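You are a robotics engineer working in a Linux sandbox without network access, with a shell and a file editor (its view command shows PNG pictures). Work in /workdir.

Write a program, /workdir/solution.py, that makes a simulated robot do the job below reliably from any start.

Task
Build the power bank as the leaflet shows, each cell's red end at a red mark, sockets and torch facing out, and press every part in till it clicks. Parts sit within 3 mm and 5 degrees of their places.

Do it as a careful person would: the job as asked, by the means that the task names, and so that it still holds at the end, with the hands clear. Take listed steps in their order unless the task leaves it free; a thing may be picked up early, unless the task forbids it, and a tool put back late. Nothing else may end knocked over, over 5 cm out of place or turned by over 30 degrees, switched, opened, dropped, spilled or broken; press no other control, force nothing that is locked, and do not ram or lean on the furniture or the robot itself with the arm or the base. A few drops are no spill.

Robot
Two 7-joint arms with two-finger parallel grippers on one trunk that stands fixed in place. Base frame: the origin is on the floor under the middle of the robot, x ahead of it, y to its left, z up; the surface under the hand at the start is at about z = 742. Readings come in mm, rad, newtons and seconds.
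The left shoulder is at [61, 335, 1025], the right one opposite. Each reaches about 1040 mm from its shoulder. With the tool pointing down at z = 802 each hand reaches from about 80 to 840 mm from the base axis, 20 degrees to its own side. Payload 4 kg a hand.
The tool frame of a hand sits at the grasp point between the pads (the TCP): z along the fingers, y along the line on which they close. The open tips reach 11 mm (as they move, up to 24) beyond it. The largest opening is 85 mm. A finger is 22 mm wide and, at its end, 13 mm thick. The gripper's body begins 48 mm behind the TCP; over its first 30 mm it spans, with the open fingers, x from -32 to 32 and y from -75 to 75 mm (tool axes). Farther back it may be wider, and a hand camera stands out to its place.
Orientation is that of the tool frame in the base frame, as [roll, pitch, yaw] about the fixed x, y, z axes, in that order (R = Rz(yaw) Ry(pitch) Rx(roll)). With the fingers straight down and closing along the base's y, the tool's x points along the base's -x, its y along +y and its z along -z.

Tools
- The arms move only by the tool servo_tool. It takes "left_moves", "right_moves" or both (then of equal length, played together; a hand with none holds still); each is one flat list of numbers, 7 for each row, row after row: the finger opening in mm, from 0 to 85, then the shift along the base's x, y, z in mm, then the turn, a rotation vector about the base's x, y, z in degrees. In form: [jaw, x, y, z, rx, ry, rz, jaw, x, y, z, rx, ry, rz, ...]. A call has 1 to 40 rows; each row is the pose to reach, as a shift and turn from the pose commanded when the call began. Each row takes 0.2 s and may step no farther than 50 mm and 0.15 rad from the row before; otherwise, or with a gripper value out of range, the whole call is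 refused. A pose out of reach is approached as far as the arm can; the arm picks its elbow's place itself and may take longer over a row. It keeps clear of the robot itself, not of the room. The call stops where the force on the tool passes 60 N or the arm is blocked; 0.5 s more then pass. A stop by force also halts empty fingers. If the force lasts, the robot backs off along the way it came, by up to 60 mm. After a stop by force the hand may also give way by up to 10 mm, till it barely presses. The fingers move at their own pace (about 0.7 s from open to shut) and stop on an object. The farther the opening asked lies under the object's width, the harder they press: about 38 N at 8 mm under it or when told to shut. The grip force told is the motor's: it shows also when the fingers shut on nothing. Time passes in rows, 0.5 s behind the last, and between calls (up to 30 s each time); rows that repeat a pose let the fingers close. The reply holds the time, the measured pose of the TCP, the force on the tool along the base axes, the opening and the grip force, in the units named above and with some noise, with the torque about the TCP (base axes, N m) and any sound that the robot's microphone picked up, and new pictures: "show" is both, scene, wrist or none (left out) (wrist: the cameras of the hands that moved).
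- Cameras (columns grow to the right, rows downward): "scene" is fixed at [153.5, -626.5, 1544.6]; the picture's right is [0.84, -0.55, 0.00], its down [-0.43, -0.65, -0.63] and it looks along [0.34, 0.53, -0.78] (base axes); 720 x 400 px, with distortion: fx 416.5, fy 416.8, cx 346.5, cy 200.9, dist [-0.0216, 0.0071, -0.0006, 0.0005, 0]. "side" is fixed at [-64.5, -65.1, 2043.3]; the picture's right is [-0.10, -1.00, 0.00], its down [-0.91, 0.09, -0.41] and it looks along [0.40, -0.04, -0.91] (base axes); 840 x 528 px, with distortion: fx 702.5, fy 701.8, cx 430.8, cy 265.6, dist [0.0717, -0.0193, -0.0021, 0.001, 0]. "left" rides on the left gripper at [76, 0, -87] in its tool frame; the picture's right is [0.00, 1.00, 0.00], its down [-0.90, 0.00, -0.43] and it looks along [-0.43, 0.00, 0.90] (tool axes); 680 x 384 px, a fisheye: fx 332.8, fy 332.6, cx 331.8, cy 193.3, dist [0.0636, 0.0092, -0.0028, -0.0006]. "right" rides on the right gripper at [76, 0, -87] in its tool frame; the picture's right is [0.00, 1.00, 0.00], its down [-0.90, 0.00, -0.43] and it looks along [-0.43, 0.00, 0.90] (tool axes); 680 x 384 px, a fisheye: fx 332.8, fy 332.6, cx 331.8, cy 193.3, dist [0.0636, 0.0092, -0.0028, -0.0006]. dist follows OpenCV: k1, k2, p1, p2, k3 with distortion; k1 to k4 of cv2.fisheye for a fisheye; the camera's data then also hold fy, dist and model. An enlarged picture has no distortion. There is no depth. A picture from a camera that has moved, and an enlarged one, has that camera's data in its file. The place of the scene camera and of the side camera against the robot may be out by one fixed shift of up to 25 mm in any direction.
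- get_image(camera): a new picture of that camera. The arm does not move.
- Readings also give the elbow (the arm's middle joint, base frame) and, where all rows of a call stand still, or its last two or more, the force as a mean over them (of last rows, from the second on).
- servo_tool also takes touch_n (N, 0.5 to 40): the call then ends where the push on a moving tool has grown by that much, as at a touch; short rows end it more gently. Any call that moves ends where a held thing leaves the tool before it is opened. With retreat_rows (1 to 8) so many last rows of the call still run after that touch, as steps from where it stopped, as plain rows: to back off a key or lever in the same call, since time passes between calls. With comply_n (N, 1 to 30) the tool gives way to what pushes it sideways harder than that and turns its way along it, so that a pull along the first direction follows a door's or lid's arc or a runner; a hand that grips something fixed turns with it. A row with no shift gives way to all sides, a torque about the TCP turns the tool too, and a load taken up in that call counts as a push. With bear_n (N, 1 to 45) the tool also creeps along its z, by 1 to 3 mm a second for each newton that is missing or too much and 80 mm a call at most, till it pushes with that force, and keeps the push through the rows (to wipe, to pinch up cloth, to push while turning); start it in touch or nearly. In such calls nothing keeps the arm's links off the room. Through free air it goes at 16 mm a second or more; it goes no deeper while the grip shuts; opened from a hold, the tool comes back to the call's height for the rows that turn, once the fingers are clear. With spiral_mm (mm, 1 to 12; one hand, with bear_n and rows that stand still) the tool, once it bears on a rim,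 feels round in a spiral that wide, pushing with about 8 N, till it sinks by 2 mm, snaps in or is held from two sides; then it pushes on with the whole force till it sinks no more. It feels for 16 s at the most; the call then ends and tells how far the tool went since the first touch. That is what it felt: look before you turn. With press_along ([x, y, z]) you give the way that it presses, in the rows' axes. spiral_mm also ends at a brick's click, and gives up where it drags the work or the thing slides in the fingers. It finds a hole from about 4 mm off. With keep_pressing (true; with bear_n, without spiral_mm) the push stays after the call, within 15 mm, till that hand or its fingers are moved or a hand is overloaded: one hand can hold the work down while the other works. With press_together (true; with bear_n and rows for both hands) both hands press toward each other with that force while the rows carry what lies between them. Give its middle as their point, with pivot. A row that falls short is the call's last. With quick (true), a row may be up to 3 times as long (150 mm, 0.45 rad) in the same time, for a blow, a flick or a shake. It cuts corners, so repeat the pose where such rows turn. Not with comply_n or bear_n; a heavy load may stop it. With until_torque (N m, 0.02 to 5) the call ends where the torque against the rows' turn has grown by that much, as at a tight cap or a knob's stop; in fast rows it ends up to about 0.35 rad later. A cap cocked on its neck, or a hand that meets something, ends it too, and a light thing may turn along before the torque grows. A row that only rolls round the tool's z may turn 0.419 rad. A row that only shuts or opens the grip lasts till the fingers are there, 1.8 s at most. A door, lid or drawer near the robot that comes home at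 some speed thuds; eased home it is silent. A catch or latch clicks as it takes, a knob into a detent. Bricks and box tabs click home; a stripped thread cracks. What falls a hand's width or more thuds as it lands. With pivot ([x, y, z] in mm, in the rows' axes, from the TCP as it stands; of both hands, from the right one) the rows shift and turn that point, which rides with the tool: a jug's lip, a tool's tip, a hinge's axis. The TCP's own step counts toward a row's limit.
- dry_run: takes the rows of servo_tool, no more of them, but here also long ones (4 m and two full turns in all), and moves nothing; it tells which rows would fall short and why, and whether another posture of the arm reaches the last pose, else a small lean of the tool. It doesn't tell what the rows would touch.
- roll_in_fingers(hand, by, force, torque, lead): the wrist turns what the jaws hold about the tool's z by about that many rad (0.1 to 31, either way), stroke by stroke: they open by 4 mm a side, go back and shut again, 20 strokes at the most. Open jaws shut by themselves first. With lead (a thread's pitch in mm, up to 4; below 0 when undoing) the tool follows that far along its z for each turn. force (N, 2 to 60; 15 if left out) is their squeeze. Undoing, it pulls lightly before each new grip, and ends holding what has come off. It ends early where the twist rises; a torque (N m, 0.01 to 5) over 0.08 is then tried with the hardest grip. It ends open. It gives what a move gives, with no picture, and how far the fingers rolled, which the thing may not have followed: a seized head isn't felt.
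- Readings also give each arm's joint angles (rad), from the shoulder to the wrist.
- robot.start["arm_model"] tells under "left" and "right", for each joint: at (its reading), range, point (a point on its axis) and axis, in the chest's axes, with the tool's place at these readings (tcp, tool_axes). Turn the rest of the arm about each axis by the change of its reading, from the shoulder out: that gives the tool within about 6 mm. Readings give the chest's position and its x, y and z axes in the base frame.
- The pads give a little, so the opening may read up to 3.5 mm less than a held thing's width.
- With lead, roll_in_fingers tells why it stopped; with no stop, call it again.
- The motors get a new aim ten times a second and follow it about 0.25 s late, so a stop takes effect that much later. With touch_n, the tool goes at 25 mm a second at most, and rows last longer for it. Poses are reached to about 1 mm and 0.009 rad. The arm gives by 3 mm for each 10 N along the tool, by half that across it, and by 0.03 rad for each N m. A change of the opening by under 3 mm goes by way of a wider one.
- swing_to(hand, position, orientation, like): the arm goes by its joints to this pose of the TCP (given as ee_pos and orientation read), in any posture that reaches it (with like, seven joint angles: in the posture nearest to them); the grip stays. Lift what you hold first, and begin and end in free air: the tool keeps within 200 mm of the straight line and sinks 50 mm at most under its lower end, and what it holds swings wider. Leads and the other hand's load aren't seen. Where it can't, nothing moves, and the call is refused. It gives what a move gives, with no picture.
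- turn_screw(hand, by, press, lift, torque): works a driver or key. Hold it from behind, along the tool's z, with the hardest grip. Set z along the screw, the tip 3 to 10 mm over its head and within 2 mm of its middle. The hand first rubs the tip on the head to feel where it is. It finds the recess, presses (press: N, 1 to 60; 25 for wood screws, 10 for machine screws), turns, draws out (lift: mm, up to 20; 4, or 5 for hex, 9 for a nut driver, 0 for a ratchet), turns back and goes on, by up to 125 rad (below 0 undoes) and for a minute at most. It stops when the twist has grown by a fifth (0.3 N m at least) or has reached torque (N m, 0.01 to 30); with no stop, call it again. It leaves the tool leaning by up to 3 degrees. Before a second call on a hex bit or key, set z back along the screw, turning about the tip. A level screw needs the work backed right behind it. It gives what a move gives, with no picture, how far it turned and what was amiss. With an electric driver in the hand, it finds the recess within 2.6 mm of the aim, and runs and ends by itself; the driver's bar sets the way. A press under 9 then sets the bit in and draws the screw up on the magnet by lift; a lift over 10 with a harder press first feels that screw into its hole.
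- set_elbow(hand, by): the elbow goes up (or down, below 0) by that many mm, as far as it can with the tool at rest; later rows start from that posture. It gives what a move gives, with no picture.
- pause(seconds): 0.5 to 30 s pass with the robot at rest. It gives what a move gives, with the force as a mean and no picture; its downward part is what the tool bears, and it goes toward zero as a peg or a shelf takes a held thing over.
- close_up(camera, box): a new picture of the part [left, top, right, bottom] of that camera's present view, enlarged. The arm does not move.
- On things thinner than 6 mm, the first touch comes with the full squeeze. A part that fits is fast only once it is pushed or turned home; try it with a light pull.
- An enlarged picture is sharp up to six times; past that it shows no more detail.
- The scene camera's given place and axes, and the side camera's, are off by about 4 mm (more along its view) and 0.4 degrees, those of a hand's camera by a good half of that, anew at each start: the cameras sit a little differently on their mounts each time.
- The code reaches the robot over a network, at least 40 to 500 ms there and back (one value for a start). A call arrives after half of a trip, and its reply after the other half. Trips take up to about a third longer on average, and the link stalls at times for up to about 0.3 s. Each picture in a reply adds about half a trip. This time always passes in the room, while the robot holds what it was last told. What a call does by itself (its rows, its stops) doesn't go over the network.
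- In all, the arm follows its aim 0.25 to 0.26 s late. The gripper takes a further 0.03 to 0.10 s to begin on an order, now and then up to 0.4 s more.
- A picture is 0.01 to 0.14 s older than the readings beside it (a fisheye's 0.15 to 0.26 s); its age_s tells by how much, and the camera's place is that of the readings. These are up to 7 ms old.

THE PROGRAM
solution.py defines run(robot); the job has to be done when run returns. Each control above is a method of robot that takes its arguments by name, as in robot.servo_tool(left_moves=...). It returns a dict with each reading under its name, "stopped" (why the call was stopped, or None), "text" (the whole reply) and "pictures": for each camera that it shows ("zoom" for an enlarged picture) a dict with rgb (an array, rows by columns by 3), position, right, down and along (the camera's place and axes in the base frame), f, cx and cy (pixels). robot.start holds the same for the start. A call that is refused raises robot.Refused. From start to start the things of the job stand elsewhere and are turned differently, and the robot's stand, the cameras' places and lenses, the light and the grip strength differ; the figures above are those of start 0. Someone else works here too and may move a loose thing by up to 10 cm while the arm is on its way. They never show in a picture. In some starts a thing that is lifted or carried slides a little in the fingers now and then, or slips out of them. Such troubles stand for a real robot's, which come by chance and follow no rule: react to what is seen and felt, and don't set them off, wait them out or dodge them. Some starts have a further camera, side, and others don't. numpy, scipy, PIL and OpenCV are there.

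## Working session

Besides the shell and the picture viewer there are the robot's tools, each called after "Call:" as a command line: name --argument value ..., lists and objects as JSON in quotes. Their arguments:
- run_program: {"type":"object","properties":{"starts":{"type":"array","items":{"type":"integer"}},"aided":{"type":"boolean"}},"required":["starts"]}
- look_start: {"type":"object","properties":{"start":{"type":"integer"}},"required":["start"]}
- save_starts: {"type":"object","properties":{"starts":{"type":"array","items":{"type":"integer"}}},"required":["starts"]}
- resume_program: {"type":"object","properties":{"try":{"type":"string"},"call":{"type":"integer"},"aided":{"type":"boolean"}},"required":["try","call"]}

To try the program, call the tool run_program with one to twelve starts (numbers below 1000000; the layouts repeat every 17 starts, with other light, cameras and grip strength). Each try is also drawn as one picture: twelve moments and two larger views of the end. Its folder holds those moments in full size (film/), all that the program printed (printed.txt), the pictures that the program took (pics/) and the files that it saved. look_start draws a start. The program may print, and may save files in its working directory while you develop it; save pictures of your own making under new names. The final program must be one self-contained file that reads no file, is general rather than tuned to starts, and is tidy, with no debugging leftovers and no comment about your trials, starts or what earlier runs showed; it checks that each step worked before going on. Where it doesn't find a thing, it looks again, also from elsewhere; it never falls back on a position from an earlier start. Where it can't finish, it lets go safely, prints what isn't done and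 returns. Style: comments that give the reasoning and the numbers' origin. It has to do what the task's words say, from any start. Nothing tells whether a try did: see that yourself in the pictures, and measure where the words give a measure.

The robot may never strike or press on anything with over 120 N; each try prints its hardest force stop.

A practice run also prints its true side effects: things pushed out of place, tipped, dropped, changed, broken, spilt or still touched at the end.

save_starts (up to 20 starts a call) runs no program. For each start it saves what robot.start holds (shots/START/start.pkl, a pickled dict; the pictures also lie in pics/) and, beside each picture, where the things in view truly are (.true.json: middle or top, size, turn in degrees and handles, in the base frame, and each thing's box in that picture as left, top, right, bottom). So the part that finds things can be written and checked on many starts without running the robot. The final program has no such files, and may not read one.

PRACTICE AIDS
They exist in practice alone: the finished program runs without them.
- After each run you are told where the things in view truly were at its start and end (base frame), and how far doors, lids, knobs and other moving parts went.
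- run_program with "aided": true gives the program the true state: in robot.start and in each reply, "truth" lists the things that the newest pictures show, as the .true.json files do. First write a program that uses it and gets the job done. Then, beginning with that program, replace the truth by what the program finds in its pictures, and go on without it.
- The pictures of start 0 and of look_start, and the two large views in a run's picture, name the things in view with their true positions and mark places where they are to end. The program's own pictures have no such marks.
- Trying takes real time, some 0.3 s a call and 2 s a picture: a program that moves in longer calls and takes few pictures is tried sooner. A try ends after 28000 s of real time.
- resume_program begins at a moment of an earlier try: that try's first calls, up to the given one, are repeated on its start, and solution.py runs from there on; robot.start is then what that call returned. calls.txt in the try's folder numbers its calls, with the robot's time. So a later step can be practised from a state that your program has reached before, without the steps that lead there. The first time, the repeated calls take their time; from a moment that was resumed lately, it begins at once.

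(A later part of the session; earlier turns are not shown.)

```bash
cd /workdir && ls -la . src dev tmp runs | head -150 && cat src/10_geo.py src/20_shapes.py
```

```text
.:
total 48
drwxr-xr-x 10 agent agent 4096 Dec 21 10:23 .
drwxr-xr-x 22 root  root  4096 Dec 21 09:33 ..
drwxr-xr-x  2 agent agent 4096 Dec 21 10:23 data
drwxr-xr-x  2 agent agent 4096 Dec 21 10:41 dev
drwxr-xr-x  2 agent agent 4096 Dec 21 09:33 pics
drwxr-xr-x 30 agent agent 4096 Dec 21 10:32 runs
drwxr-xr-x 19 agent agent 4096 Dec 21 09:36 shots
-rw-r--r--  1 agent agent 6148 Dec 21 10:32 solution.py
drwxr-xr-x  2 agent agent 4096 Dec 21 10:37 src
drwxr-xr-x  3 agent agent 4096 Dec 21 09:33 start0
drwxr-xr-x  2 agent agent 4096 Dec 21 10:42 tmp

dev:
total 76
drwxr-xr-x  2 agent agent 4096 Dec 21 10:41 .
drwxr-xr-x 10 agent agent 4096 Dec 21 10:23 ..
-rw-r--r--  1 agent agent 2473 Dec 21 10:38 ba.py
-rw-r--r--  1 agent agent 4850 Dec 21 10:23 collect.py
-rw-r--r--  1 agent agent  661 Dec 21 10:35 data.py
-rw-r--r--  1 agent agent 4438 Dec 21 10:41 dims.py
-rw-r--r--  1 agent agent 3297 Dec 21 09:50 exp2.py
-rw-r--r--  1 agent agent 1579 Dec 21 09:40 explib.py
-rw-r--r--  1 agent agent 1613 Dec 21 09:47 geo.py
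-rw-r--r--  1 agent agent 1486 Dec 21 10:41 lib.py
-rw-r--r--  1 agent agent  942 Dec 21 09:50 main2.py
-rw-r--r--  1 agent agent 2050 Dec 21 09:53 main3.py
-rw-r--r--  1 agent agent 1851 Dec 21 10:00 main4.py
-rw-r--r--  1 agent agent 2525 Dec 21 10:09 main5.py
-rw-r--r--  1 agent agent 1462 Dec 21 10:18 main6.py
-rw-r--r--  1 agent agent  509 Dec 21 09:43 mont.py
-rw-r--r--  1 agent agent  751 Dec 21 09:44 rec.py

runs:
total 120
drwxr-xr-x 30 agent agent 4096 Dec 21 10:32 .
drwxr-xr-x 10 agent agent 4096 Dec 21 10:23 ..
drwxr-xr-x  4 agent agent 4096 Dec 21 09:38 002_start0
drwxr-xr-x  4 agent agent 4096 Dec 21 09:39 003_start0
drwxr-xr-x  4 agent agent 4096 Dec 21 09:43 004_start0
drwxr-xr-x  4 agent agent 4096 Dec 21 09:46 005_start0
drwxr-xr-x  4 agent agent 4096 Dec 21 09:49 006_start0
drwxr-xr-x  4 agent agent 4096 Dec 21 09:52 007_start0
drwxr-xr-x  4 agent agent 4096 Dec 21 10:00 008_start0
drwxr-xr-x  4 agent agent 4096 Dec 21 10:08 009_start0
drwxr-xr-x  4 agent agent 4096 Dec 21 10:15 010_start0
drwxr-xr-x  4 agent agent 4096 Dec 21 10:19 011_start0
drwxr-xr-x  4 agent agent 4096 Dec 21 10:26 012_start1
drwxr-xr-x  4 agent agent 4096 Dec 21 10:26 012_start2
drwxr-xr-x  4 agent agent 4096 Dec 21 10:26 012_start3
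drwxr-xr-x  4 agent agent 4096 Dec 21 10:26 012_start4
drwxr-xr-x  4 agent agent 4096 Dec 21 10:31 013_start105
drwxr-xr-x  4 agent agent 4096 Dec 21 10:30 013_start106
drwxr-xr-x  4 agent agent 4096 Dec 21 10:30 013_start107
drwxr-xr-x  4 agent agent 4096 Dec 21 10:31 013_start108
drwxr-xr-x  4 agent agent 4096 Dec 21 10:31 013_start109
drwxr-xr-x  4 agent agent 4096 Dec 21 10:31 013_start110
drwxr-xr-x  4 agent agent 4096 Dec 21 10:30 013_start111
drwxr-xr-x  4 agent agent 4096 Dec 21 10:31 013_start112
drwxr-xr-x  4 agent agent 4096 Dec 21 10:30 013_start113
drwxr-xr-x  4 agent agent 4096 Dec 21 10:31 013_start114
drwxr-xr-x  4 agent agent 4096 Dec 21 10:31 013_start115
drwxr-xr-x  4 agent agent 4096 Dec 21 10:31 013_start116
drwxr-xr-x  4 agent agent 4096 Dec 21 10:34 014_start109
drwxr-xr-x  4 agent agent 4096 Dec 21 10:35 014_start112

src:
total 28
drwxr-xr-x  2 agent agent 4096 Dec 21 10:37 .
drwxr-xr-x 10 agent agent 4096 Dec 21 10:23 ..
-rw-r--r--  1 agent agent 1113 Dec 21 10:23 10_geo.py
-rw-r--r--  1 agent agent 7193 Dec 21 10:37 20_shapes.py
-rw-r--r--  1 agent agent 7755 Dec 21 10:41 30_picture.py

tmp:
total 19004
drwxr-xr-x  2 agent agent    4096 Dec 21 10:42 .
drwxr-xr-x 10 agent agent    4096 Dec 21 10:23 ..
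-rw-r--r--  1 agent agent 2864337 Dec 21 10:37 a.png
-rw-r--r--  1 agent agent    1125 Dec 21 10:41 a.py
-rw-r--r--  1 agent agent 2487188 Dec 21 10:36 b.png
-rw-r--r--  1 agent agent    2002 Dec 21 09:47 ba.py
-rw-r--r--  1 agent agent 2730723 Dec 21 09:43 c.png
-rw-r--r--  1 agent agent 1970043 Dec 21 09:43 d.png
-rw-r--r--  1 agent agent     703 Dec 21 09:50 k.py
-rw-r--r--  1 agent agent     176 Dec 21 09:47 m0.npy
-rw-r--r--  1 agent agent 2266678 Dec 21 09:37 m0.png
-rw-r--r--  1 agent agent 2154964 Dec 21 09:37 m12.png
-rw-r--r--  1 agent agent  573398 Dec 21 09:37 m16.png
-rw-r--r--  1 agent agent 2239100 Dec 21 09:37 m4.png
-rw-r--r--  1 agent agent 2111618 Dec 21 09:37 m8.png
-rw-r--r--  1 agent agent     632 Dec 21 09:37 mont.py
-rw-r--r--  1 agent agent    2279 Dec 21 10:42 mounts.pkl
-rw-r--r--  1 agent agent     931 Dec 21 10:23 q7.py
-rw-r--r--  1 agent agent     395 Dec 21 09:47 r.py
-rw-r--r--  1 agent agent     421 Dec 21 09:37 truth.py
import itertools

import cv2
import numpy as np
from scipy.spatial.transform import Rotation

# ---------------------------------------------------------------- poses
# Poses are 4 x 4 matrices; lengths are in mm and angles in degrees.


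def pose(shift=(0, 0, 0), turn=(0, 0, 0)):
    """A shift with a turn that is given as a rotation vector."""
    T = np.eye(4)
    T[:3, :3] = Rotation.from_rotvec(np.array(turn, float), degrees=True).as_matrix()
    T[:3, 3] = shift
    return T


def flat(x, y, z, yaw=0):
    return pose((x, y, z), (0, 0, yaw))


def raised(T, height):
    return pose((0, 0, height)) @ T


def apply(T, points):
    return np.asarray(points, float) @ T[:3, :3].T + T[:3, 3]


def turn_of(T):
    return Rotation.from_matrix(T[:3, :3]).as_rotvec(degrees=True)


def yaw_of(T):
    return np.degrees(np.arctan2(T[1, 0], T[0, 0]))


def wrap(angle):
    return (angle + 180) % 360 - 180


def unit(v):
    return v / (np.linalg.norm(v, axis=-1, keepdims=True) + 1e-12)


inverse = np.linalg.inv
norm = np.linalg.norm
DOWN = pose(turn=(0, 180, 0))  # the tool with its fingers straight down


# ---------------------------------------------------------------- shapes
# A shape is a list of solids. Its frame has the origin in the middle of its
# underside and x toward the torch end of the finished power bank. The sizes
# were measured on close-ups of the parts.


def box(colour, x, y, z, rod=None):
    """One solid; a lone number n means -n..n. With rod = 0 or 2, it is the
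    cylinder along that axis which fills the box."""
    low, high = np.array([(-v, v) if np.isscalar(v) else v for v in (x, y, z)], float).T
    return [(colour, low, high, rod)]


def decal(colour, x, y, z, layer=1):
    """A print on a level face; a higher layer lies on a lower one."""
    return box(colour, x, y, (z, z + 0.02 * layer))


def mirrored(solids, axis):
    flip = np.where(np.arange(3) == axis, -1, 1)
    return solids + [(c, np.minimum(lo * flip, hi * flip), np.maximum(lo * flip, hi * flip), rod)
                     for c, lo, hi, rod in solids]


def cell_tray(colour, floor):
    """Four bays, each with a white cross on a red mark at its +x end."""
    half = box(colour, 74, (22, 25.5), (0, floor + 9))
    for x in (-12.5, 57.5):
        half += decal('red', (x - 9, x + 9), (3, 19), floor)
        half += decal('white', (x - 4.5, x + 4.5), (9.65, 12.35), floor, 2)
        half += decal('white', (x - 1.35, x + 1.35), (6.1, 15.9), floor, 2)
        half += decal('any', (x - 51.5, x - 42), (9.5, 12.5), floor)
    walls = (box(colour, (70.5, 74), 25.5, (0, floor + 9))
             + box(colour, (68, 71), 22, (floor, floor + 15))
             + box('any', (67.4, 68), 17, (floor + 2, floor + 13.5)))
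    return (box(colour, 74, 25.5, (0, floor)) + mirrored(half, 1) + mirrored(walls, 0)
            + box(colour, 2.2, 21, (floor, floor + 15)) + box('any', 2.7, 17, (floor + 2, floor + 13.5))
            + box(colour, 68, 1.3, (floor, floor + 5)))


SHAPES = {
    'bottom shell': cell_tray('blue', 3),
    'grey deck': cell_tray('grey', 13),
    'cell': (box('green', (-32.5, 20.5), 9.2, (0, 18.4), rod=0)
             + box('red', (20.5, 32.5), 9.2, (0, 18.4), rod=0)),
    'white deck': (box('white', 74, 25.5, (0, 14))
                   + decal('green', 37, 17, 14)
                   + decal('dark', (-23.7, -8.1), 7.8, 14, 2) + decal('dark', (6, 30), 6.8, 14, 2)
                   + decal('dark', (-67.5, -50.5), 14.4, 14) + decal('yellow', (52.5, 67.5), 11.4, 14)
                   + mirrored(mirrored(box('white', (64, 71), (19.5, 22.8), (14, 18)), 0), 1)),
    'board': (box('green', 38, 18, (0, 1.8))
              + box('dark', (-24, -8), 8, (1.8, 11)) + box('dark', (6, 30), 7, (1.8, 5))
              + box('dark', (-35.3, -29.2), (4.1, 13.2), (1.8, 2.8))
              + box('dark', (-35.3, -28.3), (-12, -4.9), (1.8, 2.8))),
    'socket block': (box('black', 9, 15, (0, 11))
                     + mirrored(decal('metal', (-9, 1.2), (1, 13.8), 11), 1)
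                     + box('any', (-9.2, -9), 14, (1.5, 10.9))),
    'torch': (box('yellow', 8, 12, (0, 12)) + decal('mirror', (5, 7.3), 11.1, 12)
              + box('any', (8, 8.8), 10.5, (1, 11))),
    'display': (box('metal', 16, 10.5, (0, 10)) + decal('dark', 15, (-5.6, 9.5), 10)
                + decal('cyan', 15, (-9.5, -5.6), 10) + decal('any', 9.3, (-4.4, 8.2), 10, 2)),
    'top shell': (mirrored(box('blue', 74, (23, 25.5), (0, 16)) + box('blue', 74, (11.4, 25.5), (14, 16)), 1)
                  + box('blue', (-74, 1.1), 25.5, (14, 16)) + box('blue', (34.9, 74), 25.5, (14, 16))
                  + box('metal', (-33.2, -26.8), 3.2, (16, 20), rod=2)),
    'button': box('orange', 7.25, 7.25, (0, 8), rod=2),
}


def bounds(solids):
    return np.min([s[1] for s in solids], 0), np.max([s[2] for s in solids], 0)


def corners(solids):
    return np.array(list(itertools.product(*zip(*bounds(solids)))))


def cast(bodies, eye, points):
    """Follows the rays from the eye through the points. A body is (solids,
    pose). Gives how far each ray gets and the colour that it meets."""
    rays = unit(points - eye)
    depth = np.full(len(rays), np.inf)
    colours = np.full(len(rays), 'none', dtype='U8')
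    for solids, T in bodies:
        start, way = apply(inverse(T), eye), rays @ T[:3, :3] + 1e-9
        for colour, low, high, rod in solids:
            a, b = (low - start) / way, (high - start) / way
            near, far = np.minimum(a, b).max(1), np.maximum(a, b).min(1)
            if rod is not None:
                across = [i for i in range(3) if i != rod]
                o, d = (start - (low + high) / 2)[across], way[:, across]
                dd, od = (d * d).sum(1), d @ o
                gap = od ** 2 - dd * (o @ o - (high[1] - low[1]) ** 2 / 4)
                root = np.sqrt(np.maximum(gap, 0))
                near = np.maximum(near, (-od - root) / dd)
                far = np.where(gap > 0, np.minimum(far, (-od + root) / dd), -1)
            hit = (near <= far) & (near > 0) & (near < depth)
            depth[hit], colours[hit] = near[hit], colour
    return depth, colours


def outline(solids, eye, pitch):
    """Points on every edge and silhouette line of the solids, seen from the
    eye (in their own frame), with the direction of the line at each."""
    points, ways = [], []

    def line(a, b):
        count = int(norm(b - a) / pitch + 0.5)
        t = (np.arange(count)[:, None] + 0.5) / max(count, 1)
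        points.append(a + (b - a) * t)
        ways.append(np.tile(unit(b - a), (count, 1)))

    for _, low, high, rod in solids:
        if rod is None:
            ends = np.array(list(itertools.product(*zip(low, high))))
            for i, bit in itertools.product(range(8), (1, 2, 4)):
                if not i & bit and (i & 1 or high[2] - low[2] > 0.1):  # a decal has one outline
                    line(ends[i], ends[i | bit])
            continue
        middle, radius, axis = (low + high) / 2, (high[1] - low[1]) / 2, np.eye(3)[rod]
        half = axis * (high - low) / 2
        to_eye = (eye - middle) * (1 - axis)
        u, v = unit(to_eye), np.cross(axis, unit(to_eye))
        t = np.arange(0, 2 * np.pi, pitch / radius)[:, None]
        graze = np.arccos(min(radius / norm(to_eye), 1))
        for side in (-1, 1):
            points.append(middle + side * half + radius * (u * np.cos(t) + v * np.sin(t)))
            ways.append(v * np.cos(t) - u * np.sin(t))
            rim = middle + radius * (u * np.cos(graze) + side * v * np.sin(graze))
            line(rim - half, rim + half)
    return np.vstack(points), np.vstack(ways)


def fingertip(opening):
    """How far the tips reach beyond the TCP; measured by touching the table."""
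    return np.interp(opening, (18, 30, 40, 51, 65, 75, 85), (24.1, 23.7, 22.4, 20.8, 17.6, 14.6, 10.9))


def gripper(opening):
    """Pads, finger links and body in the tool frame, a little oversize."""
    y, z = opening / 2, fingertip(opening)
    return mirrored(box('hand', 11.5, (y, y + 8), (z - 38, z))
                    + box('hand', 14.5, (y + 1, y + 19), (z - 45, z - 14))
                    + box('hand', 20, (y, y + 27), (-60, z - 34))
                    + box('hand', 20, (0.6 * y, y + 38), (-70, -38))
                    + box('hand', 36, (0, 45), (-150, -52)), 1)
```

```bash
cd /workdir && cat src/30_picture.py dev/lib.py dev/data.py dev/rec.py
```

```text
# ---------------------------------------------------------------- pictures
# Typical colours, under an exposure that gives the mat its listed colour.
PALETTE = (('mat', (172, 76, 56)), ('red', (205, 55, 50)), ('red', (205, 35, 25)),
           ('orange', (215, 85, 20)), ('yellow', (225, 180, 25)), ('green', (80, 144, 88)),
           ('green', (40, 110, 60)), ('blue', (56, 76, 132)), ('cyan', (72, 162, 205)),
           ('mirror', (120, 120, 118)))


def tint(rgb):
    """Two numbers for hue and saturation that do not depend on brightness."""
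    r, g, b = np.moveaxis(np.asarray(rgb, np.float32), -1, 0)
    return np.stack([r - g, g - b], -1) / (r + g + b + 20)[..., None]


class Picture:
    """A picture with its camera's place and a 0..1 map for each colour."""

    def __init__(self, data, place, hidden_by=()):
        self.data, self.place, self.hidden_by = data, place, list(hidden_by)
        self.rgb = cv2.GaussianBlur(data['rgb'].astype(np.float32), (0, 0), 0.8)
        tints = tint(self.rgb)
        mat = self.rgb[norm(tints - tint(PALETTE[0][1]), axis=-1) < 0.08]
        gain = sum(PALETTE[0][1]) / np.median(mat.sum(1)) if len(mat) > 2000 else 1.0
        self.maps, total = {}, 1e-12
        for name, colour in PALETTE:
            near = (1 + ((tints - tint(colour)) ** 2).sum(-1) / 0.06 ** 2) ** -4
            self.maps[name] = self.maps.get(name, 0) + near
            total = total + near
        for name in self.maps:
            self.maps[name] /= total
        # Colourless surfaces differ by brightness alone. Shadows blur the
        # limits, so the ranges overlap.
        level = self.rgb.mean(-1) * gain + 1
        above = lambda limit: 1 / (1 + (limit / level) ** 8)
        plain = self.maps['mirror']
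        self.maps.update(white=plain * above(135), dark=plain * (1 - above(125)),
                         metal=plain * above(80), black=plain * (1 - above(80)),
                         grey=plain * above(35) * (1 - above(165)), none=plain * 0)

    @property
    def eye(self):
        return self.place[:3, 3]

    def project(self, points):
        x, y, z = np.moveaxis(apply(inverse(self.place), points), -1, 0)
        d = self.data
        if d.get('model') == 'fisheye':
            off = np.hypot(x, y) + 1e-9
            angle = np.arctan2(off, z)
            scale = angle * np.polyval([*d['dist'][::-1], 1], angle ** 2) / off
        else:
            scale = 1 / np.maximum(z, 1e-6)
        return np.stack([d['cx'] + d['f'] * x * scale, d['cy'] + d.get('fy', d['f']) * y * scale], -1)

    def inside(self, pixels):
        return ((pixels > 1) & (pixels < np.array(self.rgb.shape[1::-1]) - 2)).all(-1)

    def read(self, layer, pixels):
        """Values of a colour map, or of an image, at a 2-D array of pixels."""
        image = self.maps[layer] if isinstance(layer, str) else layer
        return cv2.remap(image, pixels.astype(np.float32), None, cv2.INTER_LINEAR,
                         borderMode=cv2.BORDER_REPLICATE)

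    def edges(self, bodies, reach):
        """Looks for the bodies' colour edges up to reach mm from where they
        should be. Gives the edge points, the direction across each edge, how
        far that way the picture has it, and how clear it is (0: not found)."""
        points, ways = [], []
        for solids, T in bodies:
            low, high = bounds(solids)
            p, w = outline(solids, apply(inverse(T), self.eye), 2.5 if high[0] > 30 else 1.2)
            points.append(apply(T, p))
            ways.append(w @ T[:3, :3].T)
        points = np.vstack(points)
        across = unit(np.cross(np.vstack(ways), points - self.eye))
        scene = list(bodies) + self.hidden_by
        keep = self.inside(self.project(points))
        keep[keep] = cast(scene, self.eye, points[keep])[0] > norm(points[keep] - self.eye, axis=1) - 0.1
        points, across = points[keep], across[keep]
        before, left, right, after = (cast(scene, self.eye, points + s * across)[1]
                                      for s in (-0.4, -0.03, 0.03, 0.4))
        keep = (before != after) & (before == left) & (after == right)
        keep &= ~np.isin(before, ('hand', 'any')) & ~np.isin(after, ('hand', 'any'))
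        points, across, before, after = points[keep], across[keep], before[keep], after[keep]
        if not len(points):
            return points, across, np.zeros(0), np.zeros(0)

        # The colour maps tell which step along the profile is the edge ...
        step = max(0.8 * np.median(norm(points - self.eye, axis=1)) / self.data['f'], 0.15)
        window, count = max(int(0.7 / step), 2), int(reach / step) + 1
        offsets = np.arange(-count - window - 2, count + window + 3) * step
        pixels = self.project(points[:, None] + offsets[:, None] * across[:, None])
        profile = np.zeros(pixels.shape[:2])
        for colour in set(before) | set(after):
            sign = (after == colour).astype(float) - (before == colour)
            profile += sign[:, None] * self.read(str(colour), pixels)
        profile /= np.where((before == 'none') | (after == 'none'), 1, 1.5)[:, None]
        mid = np.arange(window + 2, len(offsets) - window - 2)
        jump = sum(profile[:, mid + k] - profile[:, mid - k] for k in range(1, window + 1)) / window
        best = np.argmax(jump * (1 - 0.3 * (offsets[mid] / reach) ** 2), 1)
        rows = np.arange(len(points))
        clear = np.clip((jump[rows, best] - 0.25) / 0.35, 0, 1) * self.inside(pixels).all(1)

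        # ... and the picture's own gradient where exactly it lies.
        near = mid[best][:, None] + np.arange(-window - 1, window + 2)
        colours = self.read(self.rgb, pixels)[rows[:, None], near]
        contrast = unit(colours[:, -2] - colours[:, 1])
        slope = np.maximum(((colours[:, 2:] - colours[:, :-2]) * contrast[:, None]).sum(-1), 0) ** 3 + 1e-9
        found = (slope * offsets[near[:, 1:-1]]).sum(1) / slope.sum(1)
        return points, across, found, clear


def lever(points, across, T):
    """How far each edge moves for 1 mm and 1 degree along and about T's axes."""
    R = T[:3, :3]
    return np.hstack([across @ R, np.radians(np.cross(points - T[:3, 3], across) @ R)])


def solve(levers, found, clear, off_prior, spread, reach):
    """The step that best explains the edges and stays near the prior. Stray
    edges lose weight; a true one is trusted to about half a millimetre, as
    neighbours share their errors."""
    step = np.zeros(levers.shape[1])
    for width in np.geomspace(reach, max(reach / 6, 0.2), 8):
        weight = clear / (1 + ((found - levers @ step) / width) ** 2) ** 2 / 0.5 ** 2
        normal = levers.T @ (levers * weight[:, None]) + np.diag(1 / spread ** 2)
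        step = np.linalg.solve(normal, levers.T @ (weight * found) - off_prior / spread ** 2)
    return step


def fit(parts, guess, pictures, spread, reaches=(5, 2.5, 1.2), prior=None):
    """Moves a rigid group of (solids, pose in the group) till its edges match
    the pictures. spread: how far it may be from the prior along and about its
    own axes. Gives its pose and the share of its edges that match."""
    T, prior, spread = guess, guess if prior is None else prior, np.array(spread, float)
    for reach in reaches:
        bodies = [(solids, T @ place) for solids, place in parts]
        points, across, found, clear = map(np.concatenate, zip(*(p.edges(bodies, reach) for p in pictures)))
        if len(points) < 12:
            return T, 0.0
        levers, off = lever(points, across, T), inverse(prior) @ T
        step = solve(levers, found, clear, np.r_[off[:3, 3], turn_of(off)], spread, reach)
        T = T @ pose(step[:3], step[3:])
    return T, float(np.mean((clear > 0.3) & (abs(found - levers @ step) < 0.6)))
import sys,glob,os
sys.path[:0]=['/workdir/dev']
from data import *
np.set_printoptions(precision=2,suppress=True,linewidth=170)
for _f in sorted(glob.glob('/workdir/src/*.py')): exec(compile(open(_f).read(),_f,'exec'))
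def truepose(t):
    k=KIND[t['name']]
    return k,flat(t['centre'][0],t['centre'][1],t['centre'][2]-9.2 if k=='cell' else t['foot_top_z'][0],t['yaw'])
X0=np.array([[0,-.902,-.431,75.75],[1,0,0,0],[0,-.431,.902,-87.1],[0,0,0,1]]);X0[:3,:3]=Rotation.from_matrix(X0[:3,:3]).as_matrix()
def pic(o,mount=X0):
    p=Picture(o['pic'],o['tool']@mount,[(gripper(o['jaw']),o['tool'])]);p.tool=o['tool'];return p
def overlay(p,bodies,reach=1.2,scale=1):
    im=np.ascontiguousarray(p.data['rgb'].copy());im=cv2.resize(im,None,fx=scale,fy=scale)
    P,A,F,C=p.edges(bodies,reach)
    for u,f,c in zip((p.project(P)+.5)*scale-.5,F,C):
        col=(0,255,0) if c>.3 and abs(f)<.3 else (255,255,0) if c>.3 and abs(f)<.6 else (255,0,255) if c>.3 else (0,255,255)
        cv2.circle(im,(int(u[0]*8),int(u[1]*8)),12,col,-1,cv2.LINE_AA,3)
    return im
def mont(ims,cols,out='tmp/a.png',size=None):
    if size: ims=[cv2.resize(i,(size,int(size*i.shape[0]/i.shape[1])),interpolation=cv2.INTER_AREA) for i in ims]
    h=max(i.shape[0] for i in ims);w=max(i.shape[1] for i in ims)
    im=np.zeros((h*((len(ims)+cols-1)//cols),w*cols,3),np.uint8)
    for k,i in enumerate(ims): im[h*(k//cols):h*(k//cols)+i.shape[0],w*(k%cols):w*(k%cols)+i.shape[1]]=i
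    cv2.imwrite(out,im[...,::-1])
import pickle,glob,cv2,numpy as np
KIND={'blue bottom shell':'bottom shell','green cell':'cell','grey cell deck':'grey deck','white board deck':'white deck','green charger board':'board','black socket block':'socket block','yellow torch':'torch','charge display':'display','blue top shell':'top shell'}
RUNS=sorted(glob.glob('/workdir/runs/01[23]_start*'))
def load(run):
    out,truth=pickle.load(open(run+'/data.pkl','rb'))
    for o in out: o['pic']['rgb']=cv2.imdecode(o['pic']['rgb'],1)
    T=[]
    for t in truth:
        if not any(u['name']==t['name'] and np.hypot(*np.subtract(u['centre'],t['centre'])[:2])<5 for u in T): T.append(t)
    return out,T
import pickle as _pk, time as _tm
class Rec:
    """development only: wraps the robot and keeps every call and reply"""
    def __init__(s,robot):
        s._r=robot; s.start=robot.start; s.Refused=robot.Refused; s.log=[('start',{},s._slim(robot.start))]; s.t0=_tm.time()
    def _slim(s,r):
        r=dict(r)
        if 'pictures' in r: r['pictures']={c:{k:v for k,v in p.items() if k!='rgb'} for c,p in r['pictures'].items()}
        return r
    def __getattr__(s,n):
        f=getattr(s._r,n)
        def call(**k):
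            t=_tm.time(); r=f(**k); q=s._slim(r); q['real']=_tm.time()-t; s.log.append((n,k,q)); return r
        return call
    def save(s):
        _pk.dump(s.log,open('log.pkl','wb')); print('real time',round(_tm.time()-s.t0))
```

```bash
cd /workdir && cat dev/collect.py dev/dims.py
```

```text
import pickle
from PIL import Image
WRIST=310
def tip(w): return np.interp(w,[0,18,30,40,51,65,75,85],[24,24.2,23.7,22.4,20.8,17.6,14.6,10.9])
class Arm:
    def __init__(s,robot,side):
        s.robot=robot;s.side=side;s.sign=1 if side=='right' else -1
        s.shoulder=np.array(robot.start['arm_model'][side]['point'][1])+robot.start['chest position']
        s.reply=robot.start;s.aim=s.tool;s.jaw=85
    def read(s,k): return np.array(s.reply[s.side+'_'+k])
    @property
    def tool(s):
        return pose(s.read('ee_pos'),Rotation.from_euler('xyz',s.read('orientation')).as_rotvec(degrees=True))
    def polar(s,T):
        w=apply(T,(0,0,-WRIST))-s.shoulder
        az=np.degrees(np.arctan2(w[1],w[0]))
        axis=np.cross((0,0,-1),T[:3,2]);lean=unit(axis)*np.degrees(np.arcsin(norm(axis)))
        yaw=yaw_of(pose(turn=-lean)@T@DOWN)
        return np.array([norm(w[:2]),az,T[2,3],(yaw-az)%360,lean[0],lean[1]])
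    def unpolar(s,c):
        r,az,z,roll=c[:4]
        T=pose(turn=(c[4],c[5],0))@flat(0,0,0,az+roll)@DOWN
        T[:2,3]=s.shoulder[:2]+r*np.array([np.cos(np.radians(az)),np.sin(np.radians(az))])+WRIST*T[:2,2];T[2,3]=z
        return T
    def here(s):
        c=s.polar(s.aim);q=s.sign*np.degrees(s.read('joint angles')[6])+170
        c[3]=q+wrap(c[3]-q);return c
    def go(s,T,jaw=None,step=35,still=0,**k):
        if jaw is not None: s.jaw=jaw
        a,b=s.here(),s.polar(T)
        if abs(wrap(b[3]-a[3]))<15: b[3]=a[3]+wrap(b[3]-a[3])
        P=[s.unpolar(a+(b-a)*t) for t in np.linspace(0,1,11)]
        n=int(10*max(max(norm(q[:3,3]-p[:3,3])/step,norm(turn_of(q@inverse(p)))/8) for p,q in zip(P,P[1:])))+1
        P=[s.unpolar(a+(b-a)*(i+1)/n) for i in range(n)]+[T]*still
        for i in range(0,len(P),40):
            rows=[[s.jaw,*(p[:3,3]-s.aim[:3,3]),*turn_of(p@inverse(s.aim))] for p in P[i:i+40]]
            s.reply=s.robot.servo_tool(**{s.side+'_moves':[float(x) for x in np.ravel(rows)]},**k);s.aim=P[i:i+40][-1]
        e=s.tool[:3,3]-T[:3,3];ea=norm(turn_of(s.tool@inverse(T)))
        if s.reply['stopped'] or norm(e)>2.5 or ea>1.5:
            print('OFF',s.side,np.round(b),np.round(e,1),round(ea,1),s.reply['stopped'],np.degrees(s.read('joint angles')).round());s.aim=s.tool
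    def view(s,point,h,roll,ang=10,tilt=0):
        d=np.array(point[:2])-s.shoulder[:2];az=np.degrees(np.arctan2(d[1],d[0]))
        return flat(*point,az+roll)@DOWN@pose(turn=(tilt,0,0))@pose((h*np.tan(np.radians(ang))-76,0,87-h))
def project(p,X):
    X=np.atleast_2d(X)-p['position']
    x,y,z=X@p['right'],X@p['down'],X@p['along']
    r=np.hypot(x,y)+1e-9;th=np.arctan2(r,z);k=p['dist']
    d=th*(1+k[0]*th**2+k[1]*th**4+k[2]*th**6+k[3]*th**8)
    return np.c_[p['cx']+p['f']*d*x/r,p['cy']+p['fy']*d*y/r]
def main(robot):
    L,R=Arm(robot,'left'),Arm(robot,'right');out=[];truth={}
    def keep(tag,a,r,key):
        p=r['pictures'][key];p=dict(p);p['rgb']=cv2.imencode('.png',p['rgb'])[1]
        out.append(dict(tag=tag,side=a.side,pic=p,tool=a.tool,jaw=float(a.read('opening')),truth=r.get('truth')))
        for t in r.get('truth') or []: truth[(t['name'],round(t['centre'][0]/1),round(t['centre'][1]/1))]=t
        return r['pictures'][key]
    def shot(tag,a,pts=None):
        p=keep(tag,a,robot.get_image(camera=a.side),a.side)
        if pts is not None:
            uv=project(p,pts);lo,hi=uv.min(0),uv.max(0);c=(lo+hi)/2;h=np.maximum((hi-lo)/2+12,60)
            box=np.clip([*(c-h),*(c+h)],0,[680,384,680,384])
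            keep(tag+'_z',a,robot.close_up(camera=a.side,box=[int(x) for x in box]),'zoom')
    def corners(t):
        return apply(flat(*t['centre'],t['yaw']),np.array(list(itertools.product((-.5,.5),repeat=3)))*t['size'])
    park=lambda a:a.go(flat(430,-400*a.sign,1000,90*a.sign)@DOWN)
    park(L)
    for a in (R,L):
        for y in (430,300,170,40):
            a.go(flat(440,-y*a.sign,1000,90*a.sign)@DOWN,still=2);shot('survey',a)
        sh=[t for t in truth.values() if 'bottom' in t['name']]
        if sh:
            sh=sh[0];c=[*sh['centre'][:2],750]
            for h,roll,ang,tilt in ((260,90,10,0),(190,60,12,0),(200,140,12,0),(190,220,12,0),(190,300,12,0),(260,270,10,0)):
                a.go(a.view(c,h,roll,ang,tilt),still=2);shot('cal',a,corners(sh))
        n=0
        for t in list(truth.values()):
            if (t['centre'][1]>60)!=(a is L) or 'bottom' in t['name']: continue
            if 'green cell' in t['name']:
                n+=1
                if n>3: continue
            c=t['centre'];d=np.array(c[:2])-a.shoulder[:2]
            a.go(a.view(c,215,180 if norm(d)<450 and 0 else 90 if norm(d)>300 else 60,10),still=2);shot('look',a,corners(t))
        a.go(raised(a.aim,1000-a.aim[2,3]));park(a)
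    pickle.dump((out,list(truth.values())),open('data.pkl','wb'))
def run(robot):
    robot=Rec(robot)
    try: main(robot)
    finally: robot.save()
"""joint fit: numeric literals of the shape source are the parameters"""
import sys,time,re;sys.path[:0]=['dev']
from lib import *
import lib
from ba import owner
from multiprocessing import Pool
cv2.setNumThreads(1)
SRC=open('src/20_shapes.py').read()
a=SRC.index('def cell_tray');b=SRC.index('def bounds');TXT=SRC[a:b]
TOK=[m for m in re.finditer(r'(?<![\w.=])\d+\.?\d*',TXT)]
def build(vals):
    t=TXT
    for m,v in reversed(list(zip(TOK,vals))):
        if v!=float(m.group()): t=t[:m.start()]+repr(float(v))+t[m.end():]
    g=dict(vars(lib));exec(t,g);return g['SHAPES']
V0=np.array([float(m.group()) for m in TOK])
def arr(s): return np.array([np.r_[x[1],x[2]] for x in s])
DER={k:np.zeros((len(v),6,len(V0))) for k,v in SHAPES.items()}
for i in range(len(V0)):
    if V0[i]==0: continue
    v=V0.copy();v[i]+=.01
    try: S=build(v)
    except Exception: continue
    for k in SHAPES:
        d=(arr(S[k])-arr(SHAPES[k]))/.01
        if abs(d).max()<1.5 and (abs(d).max()>.5): DER[k][:,:,i]=d
def dimlever(k,sol,T,pts,ac):
    idx,F=owner(sol,apply(inverse(T),pts));a=ac@T[:3,:3]
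    return np.einsum('nk,nkp->np',np.c_[a*(1-F),a*F],DER[k][idx])*(idx>=0)[:,None]
def one(job):
    run,side,V,kinds=job;SH=build(V)
    out,T=load(run);objs=[];views=[]
    for o in out:
        if o['side']!=side or not o['tag'].endswith('_z') or o['tool'][2,2]>-.999: continue
        p=Picture.__new__(Picture);p.data=o['pic'];p.place=o['tool']@X0
        t=min(T,key=lambda t:norm(p.project(np.array(t['centre']))-340)) if o['tag']=='look_z' else [t for t in T if 'bottom' in t['name']][0]
        k,G=truepose(t)
        if k not in kinds or t['tilt']>0 and k!='cell' or (k=='cell' and (G[2,3]>742.5 or t['tilt']>10 and 0)): continue
        if k=='cell' and G[2,3]<741.5: continue
        if t not in objs: objs.append(t)
        views.append((pic(o),objs.index(t)))
    if sum(objs[j]['name']=='blue bottom shell' for p,j in views)<5: return
    K=[truepose(t)[0] for t in objs];G=[truepose(t)[1] for t in objs]
    for g,k in zip(G,K):
        if k=='cell': g[2,3]=742
    S=[g.copy() for g in G];M=np.eye(4);n=len(views);m=len(objs);D=np.zeros((n,3))
    for reach in (7,3,1.5,1.2):
        J=[];R=[];C=[];Q=[]
        for i,(p,j) in enumerate(views):
            cam=p.tool@X0@M;p.place=pose(D[i])@cam
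            pts,ac,f,c=p.edges([(SH[K[j]],S[j])],reach)
            x=np.zeros((len(f),6+6*m+3*n));x[:,:6]=-lever(pts,ac,cam);x[:,6+6*j:12+6*j]=lever(pts,ac,S[j]);x[:,6+6*m+3*i:][:,:3]=-ac
            J.append(x);R.append(f);C.append(c);Q.append(dimlever(K[j],SH[K[j]],S[j],pts,ac))
        J,R,C,Q=map(np.concatenate,(J,R,C,Q))
        spread=np.r_[10,10,10,1,1,1,[20,20,.02,.05,.05,10]*m,[.15]*(3*n)]
        off=np.r_[M[:3,3],turn_of(M),*[np.r_[(inverse(g)@s)[:3,3],turn_of(inverse(g)@s)] for g,s in zip(G,S)],D.ravel()]
        st=solve(J,R,C,off,spread,reach)
        M=M@pose(st[:3],st[3:6]);D+=st[6+6*m:].reshape(n,3)
        S=[s@pose(st[6+6*j:9+6*j],st[9+6*j:12+6*j]) for j,s in enumerate(S)]
    r=R-J@st;w=C/(1+(r/.5)**2)**2/.25
    A=J.T@(J*w[:,None])+np.diag(1/spread**2);B=J.T@(Q*w[:,None]);X=np.linalg.solve(A,B)
    g=J.T@(w*r)-(off+st)/spread**2
    txt=f"{run[-8:]} {side:5} S {S[K.index('bottom shell')][:2,3]} M {M[:3,3]} {turn_of(M)} Drms {np.sqrt((D**2).mean(0))} dz {D[:6,2]} r {np.median(abs(r)):.2f}"
    return Q.T@(Q*w[:,None])-B.T@X,Q.T@(w*r)-X.T@g,txt,M,[(k,(inverse(g)@s)[:2,3]) for k,g,s in zip(K,G,S)]
if __name__=='__main__':
    kinds=sys.argv[1].split(',') if sys.argv[1]!='all' else list(SHAPES);V=V0.copy();runs=RUNS[:int(sys.argv[2])]
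    for it in range(int(sys.argv[3])):
        jobs=[(r,s,V,kinds) for r in runs for s in('right','left')]
        with Pool(2) as p: res=p.map(one,jobs)
        pickle.dump({(j[0],j[1]):X0@r[3] for j,r in zip(jobs,res) if r},open('tmp/mounts.pkl','wb'));res=[r for r in res if r]
        H=sum(r[0] for r in res)/10;g=sum(r[1] for r in res)/10;pr=np.eye(len(V))/.5**2
        V=V+np.linalg.solve(H+pr,g-pr@(V-V0));sd=np.sqrt(np.diag(np.linalg.inv(H+pr)))
    for r in res[:10]: print(r[2])
    for k in kinds:
        d=[x[1] for r in res for x in r[4] if x[0]==k]
        if d: print(k,len(d),'mean off truth',np.mean(d,0),np.std(d,0))
    t=TXT
    for m,v,s,v0 in reversed(list(zip(TOK,V,sd,V0))):
        if abs(v-v0)>.045: t=t[:m.start()]+f'{m.group()}>{v:.2f}'+('?' if s>.15 else '')+t[m.end():]
    print('\n'.join(l for l in t.split('\n') if '>' in l))
```

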